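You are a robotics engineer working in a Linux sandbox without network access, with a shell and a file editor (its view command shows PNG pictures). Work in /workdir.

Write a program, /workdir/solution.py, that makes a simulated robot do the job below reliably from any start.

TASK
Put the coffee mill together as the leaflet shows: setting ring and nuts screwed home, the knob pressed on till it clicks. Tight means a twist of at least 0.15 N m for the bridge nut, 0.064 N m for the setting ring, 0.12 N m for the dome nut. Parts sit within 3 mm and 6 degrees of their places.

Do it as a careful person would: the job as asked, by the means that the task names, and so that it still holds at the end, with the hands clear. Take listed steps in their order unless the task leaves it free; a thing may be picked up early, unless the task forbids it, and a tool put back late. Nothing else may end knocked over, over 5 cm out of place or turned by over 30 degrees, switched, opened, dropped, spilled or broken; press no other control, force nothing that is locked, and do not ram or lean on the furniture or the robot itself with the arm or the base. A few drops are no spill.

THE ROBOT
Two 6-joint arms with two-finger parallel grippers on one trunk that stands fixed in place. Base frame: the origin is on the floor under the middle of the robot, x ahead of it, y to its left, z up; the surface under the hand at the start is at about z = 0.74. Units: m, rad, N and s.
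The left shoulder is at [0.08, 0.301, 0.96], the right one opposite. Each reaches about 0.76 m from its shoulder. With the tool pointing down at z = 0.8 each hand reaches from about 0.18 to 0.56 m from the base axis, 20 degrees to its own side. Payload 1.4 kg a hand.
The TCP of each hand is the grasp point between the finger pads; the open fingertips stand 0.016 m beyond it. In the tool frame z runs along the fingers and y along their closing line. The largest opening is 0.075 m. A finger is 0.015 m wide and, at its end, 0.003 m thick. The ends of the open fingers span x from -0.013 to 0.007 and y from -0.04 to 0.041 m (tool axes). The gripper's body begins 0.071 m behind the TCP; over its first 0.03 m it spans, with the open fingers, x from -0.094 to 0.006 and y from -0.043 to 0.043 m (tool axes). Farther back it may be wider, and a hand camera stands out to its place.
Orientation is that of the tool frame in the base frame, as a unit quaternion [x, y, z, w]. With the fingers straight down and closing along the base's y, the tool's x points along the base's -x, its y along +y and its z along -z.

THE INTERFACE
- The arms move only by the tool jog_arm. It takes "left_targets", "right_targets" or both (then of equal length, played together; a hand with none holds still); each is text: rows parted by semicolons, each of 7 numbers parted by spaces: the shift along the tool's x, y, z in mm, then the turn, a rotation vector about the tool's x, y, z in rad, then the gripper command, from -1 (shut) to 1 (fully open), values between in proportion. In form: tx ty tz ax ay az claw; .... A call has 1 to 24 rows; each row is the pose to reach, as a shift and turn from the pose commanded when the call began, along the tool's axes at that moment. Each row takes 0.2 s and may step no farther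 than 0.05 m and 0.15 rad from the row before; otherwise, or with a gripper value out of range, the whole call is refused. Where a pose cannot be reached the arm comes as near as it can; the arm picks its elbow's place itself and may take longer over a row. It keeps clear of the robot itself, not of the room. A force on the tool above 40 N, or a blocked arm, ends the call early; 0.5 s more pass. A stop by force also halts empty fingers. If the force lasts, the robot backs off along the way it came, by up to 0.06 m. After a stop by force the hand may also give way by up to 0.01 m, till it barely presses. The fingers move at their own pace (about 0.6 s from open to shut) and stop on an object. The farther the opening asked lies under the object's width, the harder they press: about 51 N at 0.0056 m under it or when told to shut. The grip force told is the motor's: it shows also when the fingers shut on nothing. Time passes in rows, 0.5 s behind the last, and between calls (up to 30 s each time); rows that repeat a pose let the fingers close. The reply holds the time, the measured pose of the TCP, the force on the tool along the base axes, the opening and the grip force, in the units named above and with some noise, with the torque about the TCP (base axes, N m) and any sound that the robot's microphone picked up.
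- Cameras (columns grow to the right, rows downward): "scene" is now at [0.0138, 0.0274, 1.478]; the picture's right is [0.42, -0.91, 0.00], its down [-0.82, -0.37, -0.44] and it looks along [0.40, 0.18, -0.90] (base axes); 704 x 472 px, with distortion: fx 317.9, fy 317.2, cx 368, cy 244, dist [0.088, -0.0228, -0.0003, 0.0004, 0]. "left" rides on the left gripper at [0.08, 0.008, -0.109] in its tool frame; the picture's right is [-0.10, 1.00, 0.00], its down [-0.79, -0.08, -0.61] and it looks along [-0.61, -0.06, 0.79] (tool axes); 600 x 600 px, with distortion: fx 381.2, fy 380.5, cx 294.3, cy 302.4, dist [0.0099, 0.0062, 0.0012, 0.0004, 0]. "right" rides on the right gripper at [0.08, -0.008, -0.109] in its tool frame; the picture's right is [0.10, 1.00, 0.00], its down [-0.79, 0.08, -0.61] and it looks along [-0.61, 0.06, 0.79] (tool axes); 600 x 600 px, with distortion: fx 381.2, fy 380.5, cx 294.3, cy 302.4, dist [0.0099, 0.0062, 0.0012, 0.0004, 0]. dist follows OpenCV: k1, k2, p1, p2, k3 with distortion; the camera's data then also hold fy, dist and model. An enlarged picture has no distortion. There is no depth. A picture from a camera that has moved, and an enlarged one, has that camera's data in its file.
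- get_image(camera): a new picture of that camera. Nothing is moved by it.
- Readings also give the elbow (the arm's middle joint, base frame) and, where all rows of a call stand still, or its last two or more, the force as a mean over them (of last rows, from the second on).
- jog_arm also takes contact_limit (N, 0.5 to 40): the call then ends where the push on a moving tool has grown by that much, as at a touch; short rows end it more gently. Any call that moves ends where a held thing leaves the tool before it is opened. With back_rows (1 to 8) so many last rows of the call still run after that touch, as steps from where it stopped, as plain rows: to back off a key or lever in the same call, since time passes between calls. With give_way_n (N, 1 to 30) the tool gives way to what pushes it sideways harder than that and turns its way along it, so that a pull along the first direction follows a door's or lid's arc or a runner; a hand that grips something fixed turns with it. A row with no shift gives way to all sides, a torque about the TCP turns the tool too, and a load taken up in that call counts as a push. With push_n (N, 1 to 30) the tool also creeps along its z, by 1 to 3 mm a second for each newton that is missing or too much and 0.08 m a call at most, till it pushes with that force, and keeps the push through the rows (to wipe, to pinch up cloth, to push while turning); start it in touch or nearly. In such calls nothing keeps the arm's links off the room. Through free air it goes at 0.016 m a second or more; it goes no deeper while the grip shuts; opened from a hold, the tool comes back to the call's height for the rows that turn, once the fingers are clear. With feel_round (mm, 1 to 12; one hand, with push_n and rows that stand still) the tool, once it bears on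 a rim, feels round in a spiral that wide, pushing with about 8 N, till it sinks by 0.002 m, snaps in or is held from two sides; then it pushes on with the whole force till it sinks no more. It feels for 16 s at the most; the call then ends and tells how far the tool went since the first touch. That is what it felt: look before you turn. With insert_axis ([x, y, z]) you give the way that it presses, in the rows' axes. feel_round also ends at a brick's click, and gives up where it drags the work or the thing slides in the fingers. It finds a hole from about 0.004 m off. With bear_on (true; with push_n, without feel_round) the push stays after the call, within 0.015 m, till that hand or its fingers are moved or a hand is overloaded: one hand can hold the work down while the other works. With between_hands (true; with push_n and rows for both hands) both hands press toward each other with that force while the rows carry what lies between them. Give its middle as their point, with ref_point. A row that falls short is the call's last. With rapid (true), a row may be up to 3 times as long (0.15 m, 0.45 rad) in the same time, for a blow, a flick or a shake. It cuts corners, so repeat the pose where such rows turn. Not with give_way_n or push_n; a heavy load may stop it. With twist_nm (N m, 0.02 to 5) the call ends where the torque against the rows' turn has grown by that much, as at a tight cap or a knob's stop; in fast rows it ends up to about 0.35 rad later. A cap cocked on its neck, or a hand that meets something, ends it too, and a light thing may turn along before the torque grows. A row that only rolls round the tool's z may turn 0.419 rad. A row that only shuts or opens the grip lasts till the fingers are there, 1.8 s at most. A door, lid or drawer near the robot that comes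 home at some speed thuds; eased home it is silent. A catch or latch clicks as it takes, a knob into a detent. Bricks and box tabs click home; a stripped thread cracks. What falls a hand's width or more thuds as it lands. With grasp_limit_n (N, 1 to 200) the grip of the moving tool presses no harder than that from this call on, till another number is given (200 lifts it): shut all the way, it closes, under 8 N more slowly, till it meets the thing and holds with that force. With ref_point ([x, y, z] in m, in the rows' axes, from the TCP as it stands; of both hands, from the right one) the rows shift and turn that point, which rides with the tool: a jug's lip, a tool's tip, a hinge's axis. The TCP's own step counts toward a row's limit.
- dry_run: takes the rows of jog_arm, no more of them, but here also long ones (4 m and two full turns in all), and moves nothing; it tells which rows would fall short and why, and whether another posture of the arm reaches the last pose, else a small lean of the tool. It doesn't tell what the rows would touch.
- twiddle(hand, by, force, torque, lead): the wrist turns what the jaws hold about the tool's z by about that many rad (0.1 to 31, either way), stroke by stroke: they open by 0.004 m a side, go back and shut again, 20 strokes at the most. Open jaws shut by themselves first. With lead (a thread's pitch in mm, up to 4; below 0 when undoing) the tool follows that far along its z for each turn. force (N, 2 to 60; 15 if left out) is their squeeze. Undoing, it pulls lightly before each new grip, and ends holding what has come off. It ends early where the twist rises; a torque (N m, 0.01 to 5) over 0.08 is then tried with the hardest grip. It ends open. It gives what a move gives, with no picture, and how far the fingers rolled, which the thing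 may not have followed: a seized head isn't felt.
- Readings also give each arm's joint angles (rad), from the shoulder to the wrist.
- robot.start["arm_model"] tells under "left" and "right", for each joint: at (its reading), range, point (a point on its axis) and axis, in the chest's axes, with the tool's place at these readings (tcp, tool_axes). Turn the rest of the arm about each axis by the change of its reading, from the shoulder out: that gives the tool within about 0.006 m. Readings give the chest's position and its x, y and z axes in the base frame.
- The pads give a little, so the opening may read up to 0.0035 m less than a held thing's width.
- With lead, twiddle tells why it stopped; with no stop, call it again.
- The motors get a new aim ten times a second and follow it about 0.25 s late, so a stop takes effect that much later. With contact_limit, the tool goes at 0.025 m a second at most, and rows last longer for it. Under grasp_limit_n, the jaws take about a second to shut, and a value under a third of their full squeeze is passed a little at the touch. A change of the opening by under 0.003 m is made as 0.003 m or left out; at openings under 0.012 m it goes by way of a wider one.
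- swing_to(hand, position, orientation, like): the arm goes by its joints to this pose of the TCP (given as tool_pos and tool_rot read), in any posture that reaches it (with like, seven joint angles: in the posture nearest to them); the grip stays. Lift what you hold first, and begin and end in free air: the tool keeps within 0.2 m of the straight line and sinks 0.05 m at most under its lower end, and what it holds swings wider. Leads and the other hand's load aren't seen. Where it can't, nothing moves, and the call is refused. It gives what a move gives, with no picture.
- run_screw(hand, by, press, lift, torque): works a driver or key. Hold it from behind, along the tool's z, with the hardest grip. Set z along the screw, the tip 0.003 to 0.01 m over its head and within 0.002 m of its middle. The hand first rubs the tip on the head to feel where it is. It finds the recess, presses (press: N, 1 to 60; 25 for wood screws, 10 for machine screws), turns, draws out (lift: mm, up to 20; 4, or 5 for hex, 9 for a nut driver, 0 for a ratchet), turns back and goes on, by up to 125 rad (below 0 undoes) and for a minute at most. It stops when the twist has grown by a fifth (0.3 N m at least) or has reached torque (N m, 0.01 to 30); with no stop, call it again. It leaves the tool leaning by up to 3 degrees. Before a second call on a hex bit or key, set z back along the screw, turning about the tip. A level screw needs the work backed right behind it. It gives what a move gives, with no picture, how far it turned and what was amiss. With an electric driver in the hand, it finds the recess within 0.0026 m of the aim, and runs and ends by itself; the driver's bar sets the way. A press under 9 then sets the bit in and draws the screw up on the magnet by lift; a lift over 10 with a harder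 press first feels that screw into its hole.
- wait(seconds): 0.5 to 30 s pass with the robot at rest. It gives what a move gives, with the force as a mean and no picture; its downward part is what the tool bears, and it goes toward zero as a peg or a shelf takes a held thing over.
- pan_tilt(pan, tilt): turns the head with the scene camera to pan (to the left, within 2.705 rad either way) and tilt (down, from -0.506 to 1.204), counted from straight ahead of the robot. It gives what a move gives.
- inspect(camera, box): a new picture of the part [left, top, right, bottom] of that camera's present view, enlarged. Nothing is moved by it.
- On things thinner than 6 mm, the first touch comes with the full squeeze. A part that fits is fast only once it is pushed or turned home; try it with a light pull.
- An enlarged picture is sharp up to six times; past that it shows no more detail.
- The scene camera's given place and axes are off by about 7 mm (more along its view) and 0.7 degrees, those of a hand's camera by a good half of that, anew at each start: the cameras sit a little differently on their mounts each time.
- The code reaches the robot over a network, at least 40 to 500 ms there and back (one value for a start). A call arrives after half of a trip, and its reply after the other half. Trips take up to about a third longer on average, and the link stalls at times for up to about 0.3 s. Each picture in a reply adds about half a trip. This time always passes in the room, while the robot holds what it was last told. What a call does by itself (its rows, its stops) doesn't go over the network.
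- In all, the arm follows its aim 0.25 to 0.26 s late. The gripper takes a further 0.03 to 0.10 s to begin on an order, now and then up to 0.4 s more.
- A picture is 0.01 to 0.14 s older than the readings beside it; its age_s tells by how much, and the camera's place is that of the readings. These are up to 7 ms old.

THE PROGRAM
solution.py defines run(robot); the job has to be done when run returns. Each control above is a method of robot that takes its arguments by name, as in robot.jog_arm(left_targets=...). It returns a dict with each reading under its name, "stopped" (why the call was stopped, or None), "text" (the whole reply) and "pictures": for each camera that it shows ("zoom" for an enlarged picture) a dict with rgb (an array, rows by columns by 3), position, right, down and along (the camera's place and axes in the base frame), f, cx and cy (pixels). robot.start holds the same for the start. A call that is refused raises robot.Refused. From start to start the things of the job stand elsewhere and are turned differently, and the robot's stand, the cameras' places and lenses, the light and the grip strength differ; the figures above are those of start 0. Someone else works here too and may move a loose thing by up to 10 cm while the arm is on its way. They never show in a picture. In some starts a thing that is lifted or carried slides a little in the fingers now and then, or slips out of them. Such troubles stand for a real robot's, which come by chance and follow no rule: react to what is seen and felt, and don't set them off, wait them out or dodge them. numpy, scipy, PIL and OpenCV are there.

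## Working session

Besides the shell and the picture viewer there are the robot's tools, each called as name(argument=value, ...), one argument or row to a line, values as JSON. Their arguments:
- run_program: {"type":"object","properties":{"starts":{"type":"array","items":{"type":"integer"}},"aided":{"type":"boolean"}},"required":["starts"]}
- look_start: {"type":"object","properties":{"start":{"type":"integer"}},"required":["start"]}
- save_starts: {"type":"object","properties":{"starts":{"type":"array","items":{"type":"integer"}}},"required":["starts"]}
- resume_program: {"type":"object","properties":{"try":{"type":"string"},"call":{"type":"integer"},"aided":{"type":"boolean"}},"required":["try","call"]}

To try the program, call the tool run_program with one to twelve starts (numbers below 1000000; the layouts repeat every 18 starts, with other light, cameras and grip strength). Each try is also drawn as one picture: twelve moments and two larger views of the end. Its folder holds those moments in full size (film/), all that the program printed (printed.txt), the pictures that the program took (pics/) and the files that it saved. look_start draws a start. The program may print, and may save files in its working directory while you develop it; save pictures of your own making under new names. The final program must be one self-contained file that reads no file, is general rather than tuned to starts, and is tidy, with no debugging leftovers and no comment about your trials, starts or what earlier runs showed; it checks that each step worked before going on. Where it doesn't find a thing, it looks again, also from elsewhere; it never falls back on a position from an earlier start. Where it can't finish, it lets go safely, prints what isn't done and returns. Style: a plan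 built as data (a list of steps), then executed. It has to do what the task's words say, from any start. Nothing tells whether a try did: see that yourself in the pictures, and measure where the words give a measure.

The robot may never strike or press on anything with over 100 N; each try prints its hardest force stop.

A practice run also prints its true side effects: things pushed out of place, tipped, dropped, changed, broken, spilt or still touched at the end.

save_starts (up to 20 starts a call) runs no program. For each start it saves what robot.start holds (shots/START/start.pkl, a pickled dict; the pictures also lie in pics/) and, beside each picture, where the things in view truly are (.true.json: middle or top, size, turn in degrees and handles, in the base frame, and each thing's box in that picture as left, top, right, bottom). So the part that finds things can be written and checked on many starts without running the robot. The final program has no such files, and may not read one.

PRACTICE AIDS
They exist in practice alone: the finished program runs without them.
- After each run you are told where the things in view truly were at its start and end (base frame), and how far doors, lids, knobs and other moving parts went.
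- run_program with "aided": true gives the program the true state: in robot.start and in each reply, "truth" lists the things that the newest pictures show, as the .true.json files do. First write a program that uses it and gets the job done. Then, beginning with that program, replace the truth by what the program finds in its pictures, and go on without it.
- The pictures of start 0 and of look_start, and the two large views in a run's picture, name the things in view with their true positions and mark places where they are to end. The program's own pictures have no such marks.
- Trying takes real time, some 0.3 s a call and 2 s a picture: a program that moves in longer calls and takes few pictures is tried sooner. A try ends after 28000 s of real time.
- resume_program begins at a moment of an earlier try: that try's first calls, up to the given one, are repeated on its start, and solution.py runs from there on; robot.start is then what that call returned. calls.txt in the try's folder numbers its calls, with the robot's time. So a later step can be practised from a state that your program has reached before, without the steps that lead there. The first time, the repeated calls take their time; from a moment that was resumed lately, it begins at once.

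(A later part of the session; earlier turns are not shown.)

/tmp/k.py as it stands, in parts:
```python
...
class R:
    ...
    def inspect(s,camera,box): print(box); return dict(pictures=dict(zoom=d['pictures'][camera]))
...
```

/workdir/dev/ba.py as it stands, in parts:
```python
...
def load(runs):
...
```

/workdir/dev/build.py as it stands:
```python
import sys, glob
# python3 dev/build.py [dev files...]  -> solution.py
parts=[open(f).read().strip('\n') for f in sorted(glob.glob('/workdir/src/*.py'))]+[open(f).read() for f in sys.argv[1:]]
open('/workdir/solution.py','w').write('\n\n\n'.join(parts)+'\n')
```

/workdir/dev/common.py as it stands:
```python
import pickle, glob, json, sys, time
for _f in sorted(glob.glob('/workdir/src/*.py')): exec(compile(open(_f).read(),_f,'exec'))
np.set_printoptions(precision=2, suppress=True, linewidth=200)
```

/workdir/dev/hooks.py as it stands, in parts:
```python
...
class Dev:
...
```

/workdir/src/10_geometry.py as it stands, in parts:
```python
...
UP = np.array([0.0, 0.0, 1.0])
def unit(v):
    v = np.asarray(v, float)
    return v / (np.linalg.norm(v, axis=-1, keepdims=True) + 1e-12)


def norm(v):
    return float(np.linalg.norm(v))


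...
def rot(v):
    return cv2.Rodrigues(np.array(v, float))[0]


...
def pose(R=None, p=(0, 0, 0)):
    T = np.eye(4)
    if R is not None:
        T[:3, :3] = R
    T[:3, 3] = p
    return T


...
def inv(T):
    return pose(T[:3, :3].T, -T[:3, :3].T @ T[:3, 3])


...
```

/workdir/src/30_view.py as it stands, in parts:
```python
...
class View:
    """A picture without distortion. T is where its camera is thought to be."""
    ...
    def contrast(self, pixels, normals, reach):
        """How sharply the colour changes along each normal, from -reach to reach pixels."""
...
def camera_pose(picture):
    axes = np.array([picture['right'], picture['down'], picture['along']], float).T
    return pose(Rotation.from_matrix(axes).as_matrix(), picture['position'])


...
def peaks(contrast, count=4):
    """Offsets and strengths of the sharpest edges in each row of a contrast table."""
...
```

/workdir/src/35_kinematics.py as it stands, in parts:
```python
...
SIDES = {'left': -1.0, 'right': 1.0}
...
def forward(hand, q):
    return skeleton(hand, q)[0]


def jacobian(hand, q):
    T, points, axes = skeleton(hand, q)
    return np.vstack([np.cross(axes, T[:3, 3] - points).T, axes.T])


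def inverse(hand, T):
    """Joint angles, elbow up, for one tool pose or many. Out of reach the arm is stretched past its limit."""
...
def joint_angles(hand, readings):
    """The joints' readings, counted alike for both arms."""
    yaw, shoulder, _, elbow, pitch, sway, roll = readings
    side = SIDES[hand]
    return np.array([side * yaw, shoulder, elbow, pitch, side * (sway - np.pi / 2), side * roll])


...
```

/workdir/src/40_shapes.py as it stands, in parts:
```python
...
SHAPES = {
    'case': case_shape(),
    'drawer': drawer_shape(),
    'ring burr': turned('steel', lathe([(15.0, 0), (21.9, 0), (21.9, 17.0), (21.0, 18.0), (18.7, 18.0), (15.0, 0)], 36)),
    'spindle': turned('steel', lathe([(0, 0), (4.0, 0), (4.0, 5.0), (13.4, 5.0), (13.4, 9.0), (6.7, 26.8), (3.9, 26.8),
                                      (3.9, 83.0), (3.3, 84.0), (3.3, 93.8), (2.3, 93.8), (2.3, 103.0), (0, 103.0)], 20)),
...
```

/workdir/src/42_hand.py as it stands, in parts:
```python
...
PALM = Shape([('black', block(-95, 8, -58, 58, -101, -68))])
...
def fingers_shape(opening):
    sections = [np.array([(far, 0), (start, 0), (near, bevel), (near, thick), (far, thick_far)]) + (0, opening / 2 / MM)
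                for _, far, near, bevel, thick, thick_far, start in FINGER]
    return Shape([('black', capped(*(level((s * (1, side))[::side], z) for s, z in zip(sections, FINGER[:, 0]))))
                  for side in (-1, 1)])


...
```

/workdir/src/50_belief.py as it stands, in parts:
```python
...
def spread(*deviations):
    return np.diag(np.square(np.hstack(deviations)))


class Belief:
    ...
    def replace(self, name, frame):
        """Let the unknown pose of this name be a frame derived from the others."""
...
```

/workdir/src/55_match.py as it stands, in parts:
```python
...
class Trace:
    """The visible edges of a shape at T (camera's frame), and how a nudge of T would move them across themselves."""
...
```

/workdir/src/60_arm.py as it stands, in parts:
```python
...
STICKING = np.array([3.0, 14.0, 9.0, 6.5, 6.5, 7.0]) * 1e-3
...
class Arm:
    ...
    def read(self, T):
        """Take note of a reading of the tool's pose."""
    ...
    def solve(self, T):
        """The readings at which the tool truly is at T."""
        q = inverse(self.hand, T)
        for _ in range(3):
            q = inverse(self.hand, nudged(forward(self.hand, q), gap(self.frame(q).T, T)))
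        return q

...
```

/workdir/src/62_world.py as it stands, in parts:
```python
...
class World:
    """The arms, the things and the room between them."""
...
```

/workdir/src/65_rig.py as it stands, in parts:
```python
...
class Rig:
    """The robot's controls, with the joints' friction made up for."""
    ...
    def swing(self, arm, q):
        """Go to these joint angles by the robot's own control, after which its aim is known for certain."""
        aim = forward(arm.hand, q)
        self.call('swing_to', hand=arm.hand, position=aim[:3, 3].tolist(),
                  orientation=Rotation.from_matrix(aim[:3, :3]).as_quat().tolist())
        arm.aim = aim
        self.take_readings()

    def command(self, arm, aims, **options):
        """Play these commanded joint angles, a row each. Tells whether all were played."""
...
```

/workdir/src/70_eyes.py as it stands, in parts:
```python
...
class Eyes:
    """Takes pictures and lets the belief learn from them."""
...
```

View /tmp/m.png

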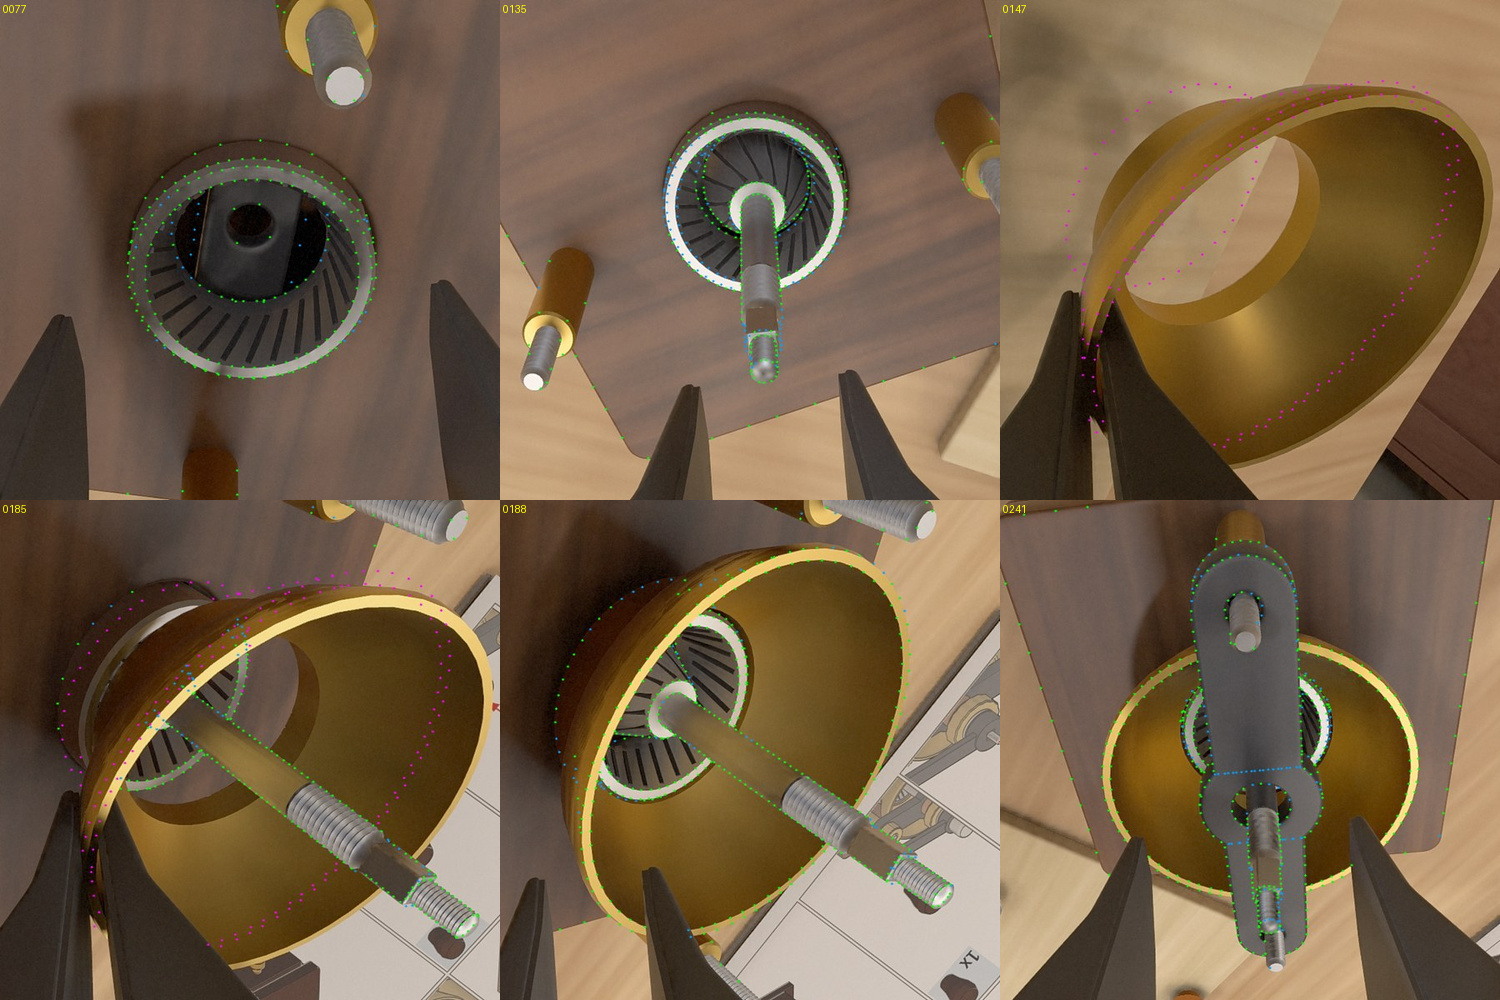

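```bash
cd /workdir && python3 - <<'E'
exec(open('dev/common.py').read())
for n in (77,135,188,241):
    s=pickle.load(open(f'runs/013_start3/snap/{n:04d}.pkl','rb')); B=s['bodies']
    print(n,'case z',round(B['case'][2,3]*1e3,1),[(k,((inv(B['case'])@B[k])[:3,3]*1e3).round(1)) for k in ('ring burr','spindle','funnel','bridge') if norm(B[k][:2,3]-B['case'][:2,3])<.01])
E
cat > dev/fr.py <<'E'
exec(open('/workdir/dev/common.py').read())
def moves(run):
    """(n, hand, nrows, q0, lead0, dc, dq, lead1, loaded) for each jog call, from the tracked state"""
    C=pickle.load(open(f'/workdir/runs/{run}/calls.pkl','rb')); out=[]
    for c,nx in zip(C,C[1:]):
        for hand in SIDES:
            if c['name']=='jog_arm' and hand+'_targets' in c['args'] and 'reply' in c and nx.get('before'):
                q0,a0=c['before'][hand][:2]; q1,a1=nx['before'][hand][:2]; c0,c1=inverse(hand,a0),inverse(hand,a1)
                out.append((c['n'],hand,c['args'][hand+'_targets'].count(';')+1,q0,c0-q0,c1-c0,q1-q0,c1-q1))
    return out
if __name__=='__main__':
    for n,h,r,q0,l0,dc,dq,l1 in moves(sys.argv[1]):
        if int(sys.argv[2])<=n<=int(sys.argv[3]): print(n,r,' | '.join(f'{l0[j]*1e3:3.0f}{dc[j]*1e3:+4.0f}>{dq[j]*1e3:+5.1f}' for j in range(6)))
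E
python3 dev/fr.py 013_start3 94 130
```

```text
77 case z 742.0 [('ring burr', array([-0.8, -0.2, 61.4]))]
135 case z 742.0 [('ring burr', array([-0.2, -0.2, 60.7])), ('spindle', array([-0.4,  0.1, 51.5]))]
188 case z 742.1 [('ring burr', array([-0.1, -0.5, 61.2])), ('spindle', array([-0.5, -0.2, 52.2])), ('funnel', array([-0.6, -0.8, 71.1]))]
241 case z 742.1 [('ring burr', array([ 0. , -0.2, 60.9])), ('spindle', array([-0.5, -0.1, 52.1])), ('funnel', array([-0.5, -0.4, 70.6])), ('bridge', array([ -1.3,  -0.2, 107.3]))]
95 1  -5  -5> -6.1 |   8  +0> -0.7 |   5  +0> +5.7 |  -2 +10> +1.7 |  -3  -4> -6.4 | -12  -4> -5.3
96 1  -4  +8> +3.3 |   8  -0> +3.2 |  -1  +0> -2.1 |   6 -14> -1.1 |  -0 +13> +5.0 | -11 +17> +0.3
97 1   1  +3> +3.2 |   5 -21> -5.2 |   1 -11> +3.4 |  -7  -4> -9.2 |   8  +2> +2.0 |   6  +3> +4.2
98 1   0  -3> -3.3 | -11  -0> +2.1 | -13  -0> -5.6 |  -1  +9> +8.6 |   8  +3> -2.0 |   4  -0> +2.7
99 1   1  +3> +2.6 | -13  -0> -0.7 |  -7  -0> +1.8 |  -1  -4> -2.0 |  13  +2> +7.0 |   1 -11> -1.4
100 1   1  -0> -2.9 | -12  -0> -1.4 |  -9  -0> +2.4 |  -2  -2> -3.0 |   8 -13> -7.0 |  -8  -3> -3.9
101 1   4  +3> +2.8 | -11  -0> +1.5 | -11  -0> -2.4 |  -1  -0> -1.2 |   2  +6> +2.0 |  -7  -1> +0.8
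103 1   5  +2> +2.7 | -13  -0> -1.3 |  -9  -0> +2.2 |  -1 +10> +1.6 |   5 -11> -2.5 |  -9 +16> +1.2
104 1   4  +0> +2.5 | -12  -0> +1.0 | -11  -0> -1.3 |   8  +1> +0.3 |  -2  -2> +0.0 |   6  +3> +3.5
105 1   1  -6> -5.3 | -13  -0> -0.7 | -10  -0> +0.0 |   8  +1> +9.6 |  -5  -1> -5.0 |   5  -0> -0.3
106 1   0  +0> +2.0 | -12  -0> +1.9 | -10  -0> -0.8 |   0 -12> -6.1 |  -1 +10> +3.0 |   5 -11> +0.0
107 1  -2  -2> -0.9 | -14  -0> -1.3 |  -9  -0> +0.7 |  -5  -3> -5.4 |   7  +5> +2.0 |  -6  -1> -0.9
108 1  -3  -2> -1.6 | -13  -0> -0.2 | -10  -0> -0.8 |  -4 +12> +2.9 |   9  +1> +0.0 |  -6  -1> +0.4
109 1  -4  -1> -0.1 | -13  -0> -0.1 |  -9  -0> -1.3 |   5  +2> +6.4 |  11  +0> +3.0 |  -7  -2> -0.1
111 1  -6  -4> -4.2 | -11  -0> -0.9 | -10  -0> +1.4 |   3  -9> -3.6 |   6 -15> -9.3 |  -9  -3> -2.5
112 5  -5  +2> +0.1 | -11 +23> +3.5 | -12 +37>+22.7 |  -3 -26>-26.2 |   1  +9> -0.0 |  -9  +2> -0.9
113 5  -3  +0> -1.1 |   9 +13>+13.0 |   3 +41>+34.9 |  -3 -53>-46.9 |  10  +2> +1.0 |  -6  +0> -0.1
115 1  -2  +5> +4.0 |   9  +3> -0.4 |   6  +0> +2.6 |  -6  -3> -3.8 |  10  +2> -1.6 |  -6 +12> +1.7
116 1  -0  -4> -1.7 |  12  +0> +2.4 |   3  +0> -1.1 |  -6  -1> -1.3 |  13  +1> +6.0 |   5  +0> +1.3
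118 1  -2  +5> +4.6 |   7  +0> -1.3 |   7  +0> +5.8 |  -6  +0> -2.5 |   7 -12> -3.0 |   3  +3> +4.1
119 1  -1  -4> -2.3 |   9  -0> -1.2 |   1 -14> +1.4 |  -3 +12> +0.8 |  -2  -3> -5.0 |   2 -10> -4.3
120 1  -3  -2> -1.7 |  10  +1> +1.5 | -15  -6> -3.3 |   8  +3> +2.8 |   1 +10> +5.0 |  -4  +0> -2.7
121 1  -2  +6> +4.2 |  10  -0>+10.8 | -17  -0>-15.2 |   8 -14> +3.4 |   5  +3> +0.0 |  -1 +10> +7.2
122 1  -1  -4> -4.6 |  -1 -21> -1.4 |  -2 +13> +0.7 |  -9  -0> -0.3 |   9  +0> -0.0 |   2 -10> -3.6
123 1   0  +5> +4.1 | -21  -9> -9.6 |  11  +7>+16.4 |  -9  -0> -7.7 |   9 -11> -5.0 |  -4  -0> -0.9
124 1   1  +0> -0.2 | -20  -2> -7.3 |   1 -15> -4.5 |  -2 +11> +3.7 |   3  +8> +3.0 |  -4  -0> -0.2
126 1   1  +2> +0.7 | -15 +27> +1.5 |  -9  -3> +1.0 |   6  +2> +1.2 |   7  +0> -0.5 |  -4 +10> +2.1
127 1   2  +2> +0.5 |  11  +7> +4.6 | -13  -3> -0.3 |   8  +1> +0.7 |   8  +0> +0.0 |   4  +0> +0.5
128 1   3  +1> +0.9 |  13  -0> +6.1 | -16  -0> -1.1 |   8 -13> -4.0 |   8  +0> -0.0 |   3  -0> -1.1
129 1   3  +0> -0.2 |   7 -24> -0.3 | -15  -3>-10.5 |  -1 +11>+10.7 |   8  +1> -0.0 |   4  +2> -0.2
130 6   3  -0> +0.7 | -17  -0> +1.0 |  -8 +35>+21.3 |  -0 -30>-23.3 |   9  +0> +0.0 |   6  -0> +0.7
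```

```bash
cd /workdir && cat > dev/exp6.py <<'E'
@guarded
def run(robot):
    w=Dev.world=World(robot.start); rig=Rig(robot,w); eyes=Eyes(rig); arm=w.arms['left']; R=[]
    rig.swing(w.arms['right'],np.array([-1.5,-0.1,1.85,1.3,0,0]))
    T=pose(rot([0,0,-.3])@np.diag([-1.,1,-1]),(.38,.12,.91)); q0=inverse('left',T); rig.swing(arm,q0)
    def go(tag,aims,pic=False):
        rig.command(arm,aims); r=rig.reply; d=dict(tag=tag,aim=aims[-1],pos=np.array(r['left_tool_pos']),ja=joint_angles('left',r['left_joint angles']),t=r['t'])
        if pic: v=robot.inspect(camera='left',box=[280,280,320,320])['pictures']['zoom']; d['q']=inverse('left',camera_pose(v)@inv(arm.mount))
        R.append(d)
    for j in range(6):
        s=STICKING[j]*2+.004; st=s/8
        for k in list(range(1,9))+list(range(7,-9,-1))+list(range(-7,1)): go(('stair',j),[q0+np.eye(6)[j]*k*st])
    rng=np.random.default_rng(0)
    for k in range(8):
        c=q0+rng.normal(size=6)*.002
        go(('degauss',),[c+STICKING*a*(-1)**i for i,a in enumerate(np.linspace(1.8,.5,12))]+[c],True)
    for k in range(8):
        c=q0+rng.normal(size=6)*.002
        go(('degauss2',),[c+STICKING*a*(-1)**i for i,a in enumerate(np.linspace(1.6,.6,10)) for _ in range(2)]+[c],True)
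    way=np.array([1,1,1,-1,1,1.])
    for n,amp in((3,.008),(6,.008),(6,.02)):
      for k in range(6):
        c=q0+rng.normal(size=6)*.002
        go(('ilc',n,amp),[c-way*(STICKING+amp)]*2+[c+way*(STICKING*.85-amp*(1-u)) for u in np.linspace(0,1,n+1)],True)
    pickle.dump((q0,R),open('fr.pkl','wb'))
E
python3 dev/build.py dev/hooks.py dev/exp6.py
```

```text
(no output)
```

run_program(
  starts=[3],
)

```text
start 3: the program ran to its end; ended at 292 s after 262 calls; force stops 0; side effects: none; picture: runs/014_start3/film.png
truly, at the start (base frame, m): mill case middle [0.362, 0.096, 0.804], turned -84.0 degrees; grounds drawer middle [0.429, 0.395, 0.772], turned -94.0 degrees; ring burr middle [0.446, 0.298, 0.759], turned -78.0 degrees; burr spindle middle [0.377, 0.269, 0.802], turned -108.0 degrees; mill funnel middle [0.278, 0.413, 0.768], turned -94.0 degrees; bearing bridge middle [0.286, 0.274, 0.763], turned -94.0 degrees; spindle bush middle [0.494, -0.133, 0.757], turned 25.0 degrees; thrust washer middle [0.447, -0.186, 0.76], turned -90.0 degrees; lock washer middle [0.359, -0.108, 0.76], turned -90.0 degrees; mill crank middle [0.359, -0.225, 0.772], turned -90.0 degrees; bridge nut middle [0.212, 0.175, 0.745], turned -21.0 degrees; setting ring middle [0.553, -0.252, 0.744], turned 69.0 degrees; dome nut middle [0.222, -0.197, 0.758], turned 149.0 degrees; crank knob middle [0.267, -0.24, 0.767], turned -90.0 degrees; crank parts board middle [0.355, -0.2, 0.752], turned -90.0 degrees; burr parts board middle [0.356, 0.332, 0.749], turned -94.0 degrees
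truly, at the end (base frame, m): mill case middle [0.362, 0.096, 0.804], turned -84.0 degrees; grounds drawer middle [0.429, 0.395, 0.772], turned -94.0 degrees; ring burr middle [0.446, 0.298, 0.759], turned -78.0 degrees; burr spindle middle [0.377, 0.269, 0.802], turned -108.0 degrees; mill funnel middle [0.278, 0.413, 0.768], turned -94.0 degrees; bearing bridge middle [0.286, 0.274, 0.763], turned -94.0 degrees; spindle bush middle [0.494, -0.133, 0.757], turned 25.0 degrees; thrust washer middle [0.447, -0.186, 0.76], turned -90.0 degrees; lock washer middle [0.359, -0.108, 0.76], turned -90.0 degrees; mill crank middle [0.359, -0.225, 0.772], turned -90.0 degrees; bridge nut middle [0.212, 0.175, 0.745], turned -21.0 degrees; setting ring middle [0.553, -0.252, 0.744], turned 69.0 degrees; dome nut middle [0.222, -0.197, 0.758], turned 149.0 degrees; crank knob middle [0.267, -0.24, 0.767], turned -90.0 degrees; burr parts board middle [0.356, 0.332, 0.749], turned -94.0 degrees; mill leaflet middle [0.707, 0.006, 0.873], turned -87.0 degrees
262 cpu 2 t 291.6
```

```bash
cd /workdir && cat > /tmp/a.py <<'E'
exec(open('/workdir/dev/common.py').read())
q0,R=pickle.load(open('/workdir/runs/014_start3/fr.pkl','rb')); J=jacobian('left',q0); p0=forward('left',q0)[:3,3]
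for j in range(6):
    rs=[r for r in R if r['tag']==('stair',j)]
    base=np.mean([r['pos'] for r in rs],0)
    print(j,'aim',np.array([(r['aim']-q0)[j] for r in rs]).__mul__(1e3).round(0).astype(int)) if j in(0,1) else None
    print(j,'ja ',' '.join(f"{(r['ja']-q0)[j]*1e3:.0f}" for r in rs))
    print(j,'pos',' '.join(f"{(r['pos']-base)@J[:3,j]/norm(J[:3,j])**2*1e3:.1f}" for r in rs))
for tag in [('degauss',),('degauss2',),('ilc',3,.008),('ilc',6,.008),('ilc',6,.02)]:
    rs=[r for r in R if r['tag']==tag]; e=np.array([r['q']-r['aim'] for r in rs]); print(tag,'mean',e.mean(0)*1e3,'sd',e.std(0)*1e3,'tcp sd',(e@J[:3].T).std(0)*1e3,'dt',round(rs[1]['t']-rs[0]['t'],1))
E
python3 /tmp/a.py
```

```text
0 aim [  1   3   4   5   6   8   9  10   9   8   6   5   4   3   1   0  -1  -3  -4  -5  -6  -8  -9 -10  -9  -8  -6  -5  -4  -3  -1   0]
0 ja  -2 -2 -0 -2 -0 -0 -0 1 1 1 1 1 1 1 1 1 -0 -0 -2 -2 -2 -4 -4 -4 -4 -4 -4 -4 -0 -2 -2 -0
0 pos -2.2 -2.1 -0.7 -0.8 0.6 1.0 1.0 2.8 2.8 2.6 2.2 2.9 2.9 2.7 1.9 2.0 2.0 2.0 -1.0 -1.0 -1.0 -2.2 -3.1 -3.4 -3.4 -3.4 -3.4 -2.8 1.0 -0.4 -0.4 0.7
1 aim [  4   8  12  16  20  24  28  32  28  24  20  16  12   8   4   0  -4  -8 -12 -16 -20 -24 -28 -32 -28 -24 -20 -16 -12  -8  -4   0]
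1 ja  -5 -3 -0 4 5 11 14 19 19 19 19 19 18 18 18 18 14 4 5 5 -0 -12 -12 -12 -12 -12 -12 -12 -12 -12 -10 -10
1 pos -5.0 -2.8 -0.3 3.8 6.6 10.9 15.4 19.7 19.6 18.8 15.1 14.4 14.1 13.6 13.5 13.2 9.5 -0.4 0.2 0.3 -5.7 -15.8 -15.8 -16.8 -16.3 -16.6 -16.2 -16.3 -15.7 -16.1 -14.6 -14.4
2 ja  -2 -2 0 4 7 14 14 23 21 21 19 12 12 12 9 2 2 -3 -9 -9 -10 -10 -10 -12 -12 -12 -12 -12 -12 -12 -7 -7
2 pos -5.1 -5.2 -2.7 0.4 4.9 11.0 11.2 18.6 19.0 18.5 18.9 11.1 11.7 11.4 10.1 3.6 3.7 -0.2 -5.6 -5.6 -7.5 -12.9 -12.0 -13.1 -13.2 -13.2 -11.7 -11.9 -10.2 -10.7 -7.1 -6.4
3 ja  -1 -1 1 1 1 10 10 10 10 12 12 12 8 6 6 5 3 1 1 -1 1 -8 -16 -16 -16 -16 -6 -6 -6 -6 -6 -1
3 pos -2.8 -1.1 -1.2 -1.2 -1.2 9.4 8.7 8.7 8.7 10.7 10.8 10.1 5.9 5.9 5.9 3.6 1.8 -0.7 -0.7 -2.9 -1.9 -9.3 -13.9 -14.5 -13.9 -13.9 -2.2 -2.8 -2.7 -3.2 -3.0 2.9
4 ja  -0 2 4 2 2 2 9 9 9 9 9 9 7 5 5 5 4 4 4 -3 -3 -3 -9 -9 -9 -9 -9 -9 -9 -9 -7 -7
4 pos 2.0 -2.2 0.9 0.9 3.9 3.9 7.9 7.9 7.9 7.9 7.9 6.0 5.5 4.8 4.8 2.6 2.6 2.6 2.6 -5.0 -3.1 -3.1 -10.0 -9.7 -7.9 -7.9 -7.9 -4.9 -4.9 -4.6 -6.4 -5.1
5 ja  -2 -2 2 2 2 2 2 12 12 10 10 10 10 7 7 7 3 5 5 -4 -4 -4 -4 -11 -12 -12 -11 -12 -12 -9 -9 -7
5 pos 16.9 24.8 10.4 3.9 3.9 3.9 3.9 11.1 11.1 8.3 4.4 4.4 0.2 -4.1 10.9 -9.1 -0.4 8.3 8.3 -8.3 -8.3 -8.3 -8.3 -5.4 -19.7 -17.6 -4.9 -9.3 -7.8 -12.8 -12.8 2.3
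('degauss',) mean [-1.38  2.25  0.9   0.31 -0.55 -0.69] sd [1.4  2.25 3.81 2.01 0.64 1.42] tcp sd [0.85 0.66 0.45] dt 3.6
('degauss2',) mean [-0.49  3.38 -0.55  0.3   0.07 -0.64] sd [1.09 2.02 3.32 1.98 1.15 0.8 ] tcp sd [1.   0.44 0.47] dt 5.2
('ilc', 3, 0.008) mean [ -3.71 -10.62  -4.85   2.43  -5.95  -7.28] sd [0.75 1.27 3.5  2.05 1.94 2.26] tcp sd [0.51 0.61 0.61] dt 2.2
('ilc', 6, 0.008) mean [ -3.92 -12.06  -0.32   0.76  -6.61  -6.26] sd [1.08 2.47 3.31 2.   1.57 2.1 ] tcp sd [0.68 0.4  1.01] dt 2.7
('ilc', 6, 0.02) mean [ -5.79 -12.    -5.94   2.11  -7.15  -7.79] sd [1.04 2.73 3.55 2.09 2.28 2.47] tcp sd [0.46 0.34 0.68] dt 2.8
```

```bash
cd /workdir && cat > dev/dims.py <<'E'
# python3 dev/dims.py KIND runglob... : refit the levels (z, |x|, |y| or radius) of a shape from the snapshots
exec(open('/workdir/dev/common.py').read())
from PIL import Image
def load_view(run,n,camera):
    f=[g for g in glob.glob(f'{run}/pics/{n:03d}_*.png')][0]; d=json.load(open(f[:-4]+'.json')); d['rgb']=np.array(Image.open(f).convert('RGB')); v=View(d); v.camera=camera; return v
def cases(kind,runs,most=60,minzoom=1500):
    out=[]
    for run in runs:
        for f in sorted(glob.glob(run+'/snap/*.pkl')):
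            s=pickle.load(open(f,'rb'))
            out+=[(run,s,c) for c in s['cases'] if c['kind']==kind and c['ok']]
    out=[o for o in out if 381/o[2]['fit'][2,3]>minzoom]
    return [out[i] for i in np.unique(np.linspace(0,len(out)-1,min(most,len(out))).astype(int))]
if __name__=='__main__':
    kind=sys.argv[1]; runs=[r for g in sys.argv[2:] for r in glob.glob('/workdir/runs/'+g)]; sh=SHAPES[kind]; E=sh.ends.reshape(-1,3)*1e3
    par=[]
    def levels(v,tol=.25):
        u,cn=np.unique(v.round(1),return_counts=True); return u[cn>=4]
    for z in levels(E[:,2]): par.append(('z',z,(np.abs(E[:,2]-z)<.06)[:,None]*UP))
    if sh.turned:
        r=np.hypot(E[:,0],E[:,1])
        for x in levels(r): 
            if x>0: par.append(('r',x,(np.abs(r-x)<.06)[:,None]*unit(E*(1,1,0))))
    else:
        for a,nm in((0,'x'),(1,'y')):
            u,cn=np.unique(np.abs(E[:,a]).round(1),return_counts=True)
            long=np.repeat(np.linalg.norm(sh.ends[:,0]-sh.ends[:,1],axis=1)>.012,2)&np.repeat(np.abs(sh.ends[:,0,a]-sh.ends[:,1,a])<1e-5,2)&np.repeat(np.abs(sh.ends[:,0,2]-sh.ends[:,1,2])<1e-5,2)
            for x in np.unique(np.abs(E[long,a]).round(1)): par.append((nm,x,(np.abs(np.abs(E[:,a])-x)<.06)[:,None]*np.sign(E)*np.eye(3)[a]))
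    D=np.array([p[2] for p in par]).reshape(len(par),-1,2,3); data=[]
    for run,s,c in cases(kind,runs):
        v=load_view(run,s['n'],s['camera']); back=inv(s['T'])
        others=[(SHAPES[k.rstrip(' 12')],back@T) for k,T in s['bodies'].items() if k!=c['name']]
        for h,(T,o,q) in s['arms'].items(): others+=[(fingers_shape(o),back@T),(PALM,back@T)]
        tr=Trace(v,sh,c['fit'],others,400)
        if len(tr.points)<30: continue
        e=sh.ends[tr.edges]; u=(np.linalg.norm(tr.points-e[:,1],axis=1)/np.linalg.norm(e[:,0]-e[:,1],axis=1))[:,None]
        d=D[:,tr.edges,0]*u+D[:,tr.edges,1]*(1-u); Jp=np.einsum('pnk,nk->np',d@c['fit'][:3,:3].T,tr.slopes[:,:3])
        off,st=peaks(v.contrast(tr.pixels,tr.normals,int(.002*tr.zoom)+3)); data.append((tr.slopes[:,:6]/tr.zoom*1e3,Jp/tr.zoom,off/tr.zoom*1e3,st))
    x=np.zeros(len(par)); X=[np.zeros(6) for _ in data]; Pp=np.linalg.inv(spread([.0012]*3,[.008]*3))
    for wd in (.9,.7,.55,.45,.35,.3,.25,.25,.25,.25):
        H=np.eye(len(par))/1.0**2; g=np.zeros(len(par)); keep=[]; hit=np.zeros(len(par)); cnt=hit.copy()
        for k,(Jx,Jp,off,st) in enumerate(data):
            near=st*np.exp(-.5*((off-(Jx@X[k]+Jp@x)[:,None])/wd)**2); tot=near.sum(1); y=(near*off).sum(1)/(tot+1e-12); w=tot/(tot+.15)/wd**2*.2
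            A=Jx.T@(Jx*w[:,None])+Pp; B=Jx.T@(Jp*w[:,None]); b=Jx.T@(w*y); Ai=np.linalg.inv(A)
            H+=Jp.T@(Jp*w[:,None])-B.T@Ai@B; g+=Jp.T@(w*y)-B.T@Ai@b; keep.append((Ai,B,b)); m=np.abs(Jp)>.3; hit+=near.max(1)@m; cnt+=m.sum(0)
        x=np.linalg.solve(H,g); X=[Ai@(b-B@x) for Ai,B,b in keep]
    sd=np.sqrt(np.diag(np.linalg.inv(H)))
    print(kind,len(data),'views:',' '.join(f'{p[0]}{p[1]}>{p[1]+d:.1f}({s:.1f},q{h/max(n,1):.1f})' for p,d,s,h,n in zip(par,x,sd,hit,cnt) if n>15))
E
ls runs/013_start3/pics | sed -n '20,24p'; python3 dev/dims.py case '013*' '012*' '010*'; for k in bridge funnel spindle "ring burr"; do python3 dev/dims.py "$k" '013*' '010*'; done
```

```text
011_zoom.png
012_zoom.json
012_zoom.png
013_zoom.json
013_zoom.pngTraceback (most recent call last):
  File "/workdir/dev/dims.py", line 31, in <module>
    v=load_view(run,s['n'],s['camera']); back=inv(s['T'])
  File "/workdir/dev/dims.py", line 5, in load_view
    f=[g for g in glob.glob(f'{run}/pics/{n:03d}_*.png')][0]; d=json.load(open(f[:-4]+'.json')); d['rgb']=np.array(Image.open(f).convert('RGB')); v=View(d); v.camera=camera; return v
      ~~~~~~~~~~~~~~~~~~~~~~~~~~~~~~~~~~~~~~~~~~~~~~~~~~~^^^
IndexError: list index out of range
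Traceback (most recent call last):
  File "/workdir/dev/dims.py", line 31, in <module>
    v=load_view(run,s['n'],s['camera']); back=inv(s['T'])
  File "/workdir/dev/dims.py", line 5, in load_view
    f=[g for g in glob.glob(f'{run}/pics/{n:03d}_*.png')][0]; d=json.load(open(f[:-4]+'.json')); d['rgb']=np.array(Image.open(f).convert('RGB')); v=View(d); v.camera=camera; return v
      ~~~~~~~~~~~~~~~~~~~~~~~~~~~~~~~~~~~~~~~~~~~~~~~~~~~^^^
IndexError: list index out of range
Traceback (most recent call last):
  File "/workdir/dev/dims.py", line 31, in <module>
    v=load_view(run,s['n'],s['camera']); back=inv(s['T'])
  File "/workdir/dev/dims.py", line 5, in load_view
    f=[g for g in glob.glob(f'{run}/pics/{n:03d}_*.png')][0]; d=json.load(open(f[:-4]+'.json')); d['rgb']=np.array(Image.open(f).convert('RGB')); v=View(d); v.camera=camera; return v
      ~~~~~~~~~~~~~~~~~~~~~~~~~~~~~~~~~~~~~~~~~~~~~~~~~~~^^^
IndexError: list index out of range
Traceback (most recent call last):
  File "/workdir/dev/dims.py", line 31, in <module>
    v=load_view(run,s['n'],s['camera']); back=inv(s['T'])
  File "/workdir/dev/dims.py", line 5, in load_view
    f=[g for g in glob.glob(f'{run}/pics/{n:03d}_*.png')][0]; d=json.load(open(f[:-4]+'.json')); d['rgb']=np.array(Image.open(f).convert('RGB')); v=View(d); v.camera=camera; return v
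      ~~~~~~~~~~~~~~~~~~~~~~~~~~~~~~~~~~~~~~~~~~~~~~~~~~~^^^
IndexError: list index out of range
Traceback (most recent call last):
  File "/workdir/dev/dims.py", line 31, in <module>
    v=load_view(run,s['n'],s['camera']); back=inv(s['T'])
  File "/workdir/dev/dims.py", line 5, in load_view
    f=[g for g in glob.glob(f'{run}/pics/{n:03d}_*.png')][0]; d=json.load(open(f[:-4]+'.json')); d['rgb']=np.array(Image.open(f).convert('RGB')); v=View(d); v.camera=camera; return v
      ~~~~~~~~~~~~~~~~~~~~~~~~~~~~~~~~~~~~~~~~~~~~~~~~~~~^^^
IndexError: list index out of range
```

```bash
cd /workdir && ls runs/013_start3/pics | grep png | tr '\n' ' ' | cut -c1-700; echo; ls runs/013_start3/snap | tr '\n' ' '; ls runs/013_start3; head -c 600 runs/013_start3/calls.txt
```

```text
000_left.png 000_right.png 000_scene.png 001_zoom.png 003_zoom.png 007_scene.png 008_zoom.png 009_zoom.png 010_zoom.png 011_zoom.png 012_zoom.png 013_zoom.png 014_zoom.png 015_zoom.png 016_zoom.png 017_zoom.png 018_zoom.png 019_zoom.png 023_left.png 025_zoom.png 028_zoom.png 030_zoom.png 042_left.png 047_zoom.png 048_left.png 051_left.png 053_zoom.png 055_zoom.png 057_zoom.png 069_zoom.png 073_left.png 075_zoom.png 082_zoom.png 086_zoom.png 089_zoom.png 093_left.png 095_zoom.png 097_zoom.png 100_zoom.png 103_zoom.png 107_left.png 109_zoom.png 119_zoom.png 128_zoom.png 132_zoom.png 136_zoom.png 144_zoom.png 152_zoom.png 156_zoom.png 158_left.png 161_zoom.png 163_zoom.png 165_zoom.png 170_zoom

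0021.pkl 0023.pkl 0025.pkl 0027.pkl 0037.pkl 0041.pkl 0042.pkl 0044.pkl 0046.pkl 0048.pkl 0050.pkl 0060.pkl 0063.pkl 0065.pkl 0071.pkl 0074.pkl 0077.pkl 0080.pkl 0082.pkl 0084.pkl 0086.pkl 0089.pkl 0092.pkl 0094.pkl 0102.pkl 0110.pkl 0114.pkl 0117.pkl 0125.pkl 0132.pkl 0135.pkl 0137.pkl 0139.pkl 0141.pkl 0143.pkl 0147.pkl 0150.pkl 0152.pkl 0156.pkl 0159.pkl 0167.pkl 0175.pkl 0185.pkl 0188.pkl 0191.pkl 0193.pkl 0195.pkl 0197.pkl 0207.pkl 0210.pkl 0212.pkl 0220.pkl 0224.pkl 0229.pkl 0235.pkl 0238.pkl 0241.pkl calls.pkl
calls.txt
film
film.png
log.txt
ov
pics
printed.txt
snap
solution.py
things.json
1 0.2 s inspect
2 2.6 s swing_to
3 2.8 s inspect
4 5.1 s swing_to
5 6.4 s pan_tilt
6 6.5 s get_image
7 6.8 s inspect
8 7.1 s inspect
9 7.4 s inspect
10 7.7 s inspect
11 8.0 s inspect
12 8.2 s inspect
13 8.5 s inspect
14 8.8 s inspect
15 9.1 s inspect
16 9.4 s inspect
17 9.7 s inspect
18 9.9 s inspect
19 15.9 s jog_arm
20 18.6 s jog_arm
21 18.8 s get_image
22 20.1 s jog_arm
23 20.3 s inspect
24 21.8 s jog_arm
25 21.9 s inspect
26 24.6 s jog_arm
27 24.8 s inspect
28 25.9 s jog_arm
29 26.8 s jog_arm
30 27.7 s jog_arm
31 28.6 s jog_arm
32 29.4 s jog_arm
33 30.3 s jog_arm
34 31.3 s jog_arm
35 32.8 
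```

```bash
cd /workdir && python3 - <<'E'
s=open('dev/dims.py').read()
s=s.replace("""    f=[g for g in glob.glob(f'{run}/pics/{n:03d}_*.png')][0]; d=""","""    f=pic_files(run)[n]; d=""")
s=s.replace("def load_view","""import functools,os
@functools.lru_cache(None)
def pic_files(run):
    ns=[int(l.split()[0]) for l in open(run+'/calls.txt') if l.split()[-1] in('inspect','get_image')]
    fs=sorted((f for f in glob.glob(run+'/pics/*.png') if not os.path.basename(f).startswith('000')),key=lambda f:int(os.path.basename(f).split('_')[0]))
    return dict(zip(ns,fs))
def load_view""")
open('dev/dims.py','w').write(s)
E
python3 dev/dims.py case '013*' '012*' '010*'; for k in bridge funnel spindle "ring burr"; do python3 dev/dims.py "$k" '013*' '010*'; done
```

```text
case 30 views: z0.3>1.2(0.3,q0.7) z7.2>8.2(0.2,q0.5) z56.0>56.0(0.2,q0.6) z60.0>60.0(0.2,q0.5) z69.7>70.1(0.2,q0.9) z69.9>70.1(0.2,q0.7) z105.8>106.7(0.2,q0.6) z126.0>125.9(0.3,q0.6) z127.6>126.9(0.2,q0.7) x45.2>45.6(0.3,q0.3) x54.4>54.7(0.1,q0.5) x61.8>61.8(0.0,q0.7) x63.3>63.3(0.1,q0.6) y10.5>8.8(0.1,q0.8) y61.8>61.8(0.0,q0.9) y63.3>63.2(0.1,q0.6)
bridge 30 views: z0.3>0.6(0.2,q0.8) z7.7>7.8(0.2,q0.6) x11.6>11.3(0.0,q0.1) y10.8>10.8(0.0,q0.8)
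funnel 23 views: z0.0>0.5(0.3,q0.8) z7.0>8.9(0.4,q0.9) z7.5>7.4(0.4,q0.2) z36.0>35.7(0.3,q0.8) r22.4>22.6(0.1,q0.7) r25.0>26.0(0.1,q0.5) r39.7>39.7(0.1,q0.9) r41.8>41.8(0.1,q0.7)
spindle 42 views: z5.0>4.7(0.3,q0.8) z9.0>10.0(0.3,q0.6) z26.8>26.7(0.3,q0.8) z83.0>81.9(0.3,q0.6) z93.8>93.9(0.2,q0.6) z103.0>102.9(0.2,q0.8) r2.3>2.4(0.0,q0.7) r3.3>3.1(0.0,q0.5) r3.9>3.9(0.0,q0.8) r6.8>6.7(0.0,q0.8) r13.5>13.5(0.0,q0.6)
ring burr 46 views: z0.0>-0.5(0.3,q0.4) z17.0>17.7(0.3,q0.8) z18.0>17.8(0.3,q0.7) r15.0>14.9(0.0,q0.4) r18.7>18.7(0.0,q0.7) r21.1>21.4(0.0,q0.8) r22.0>21.5(0.0,q0.7)
```

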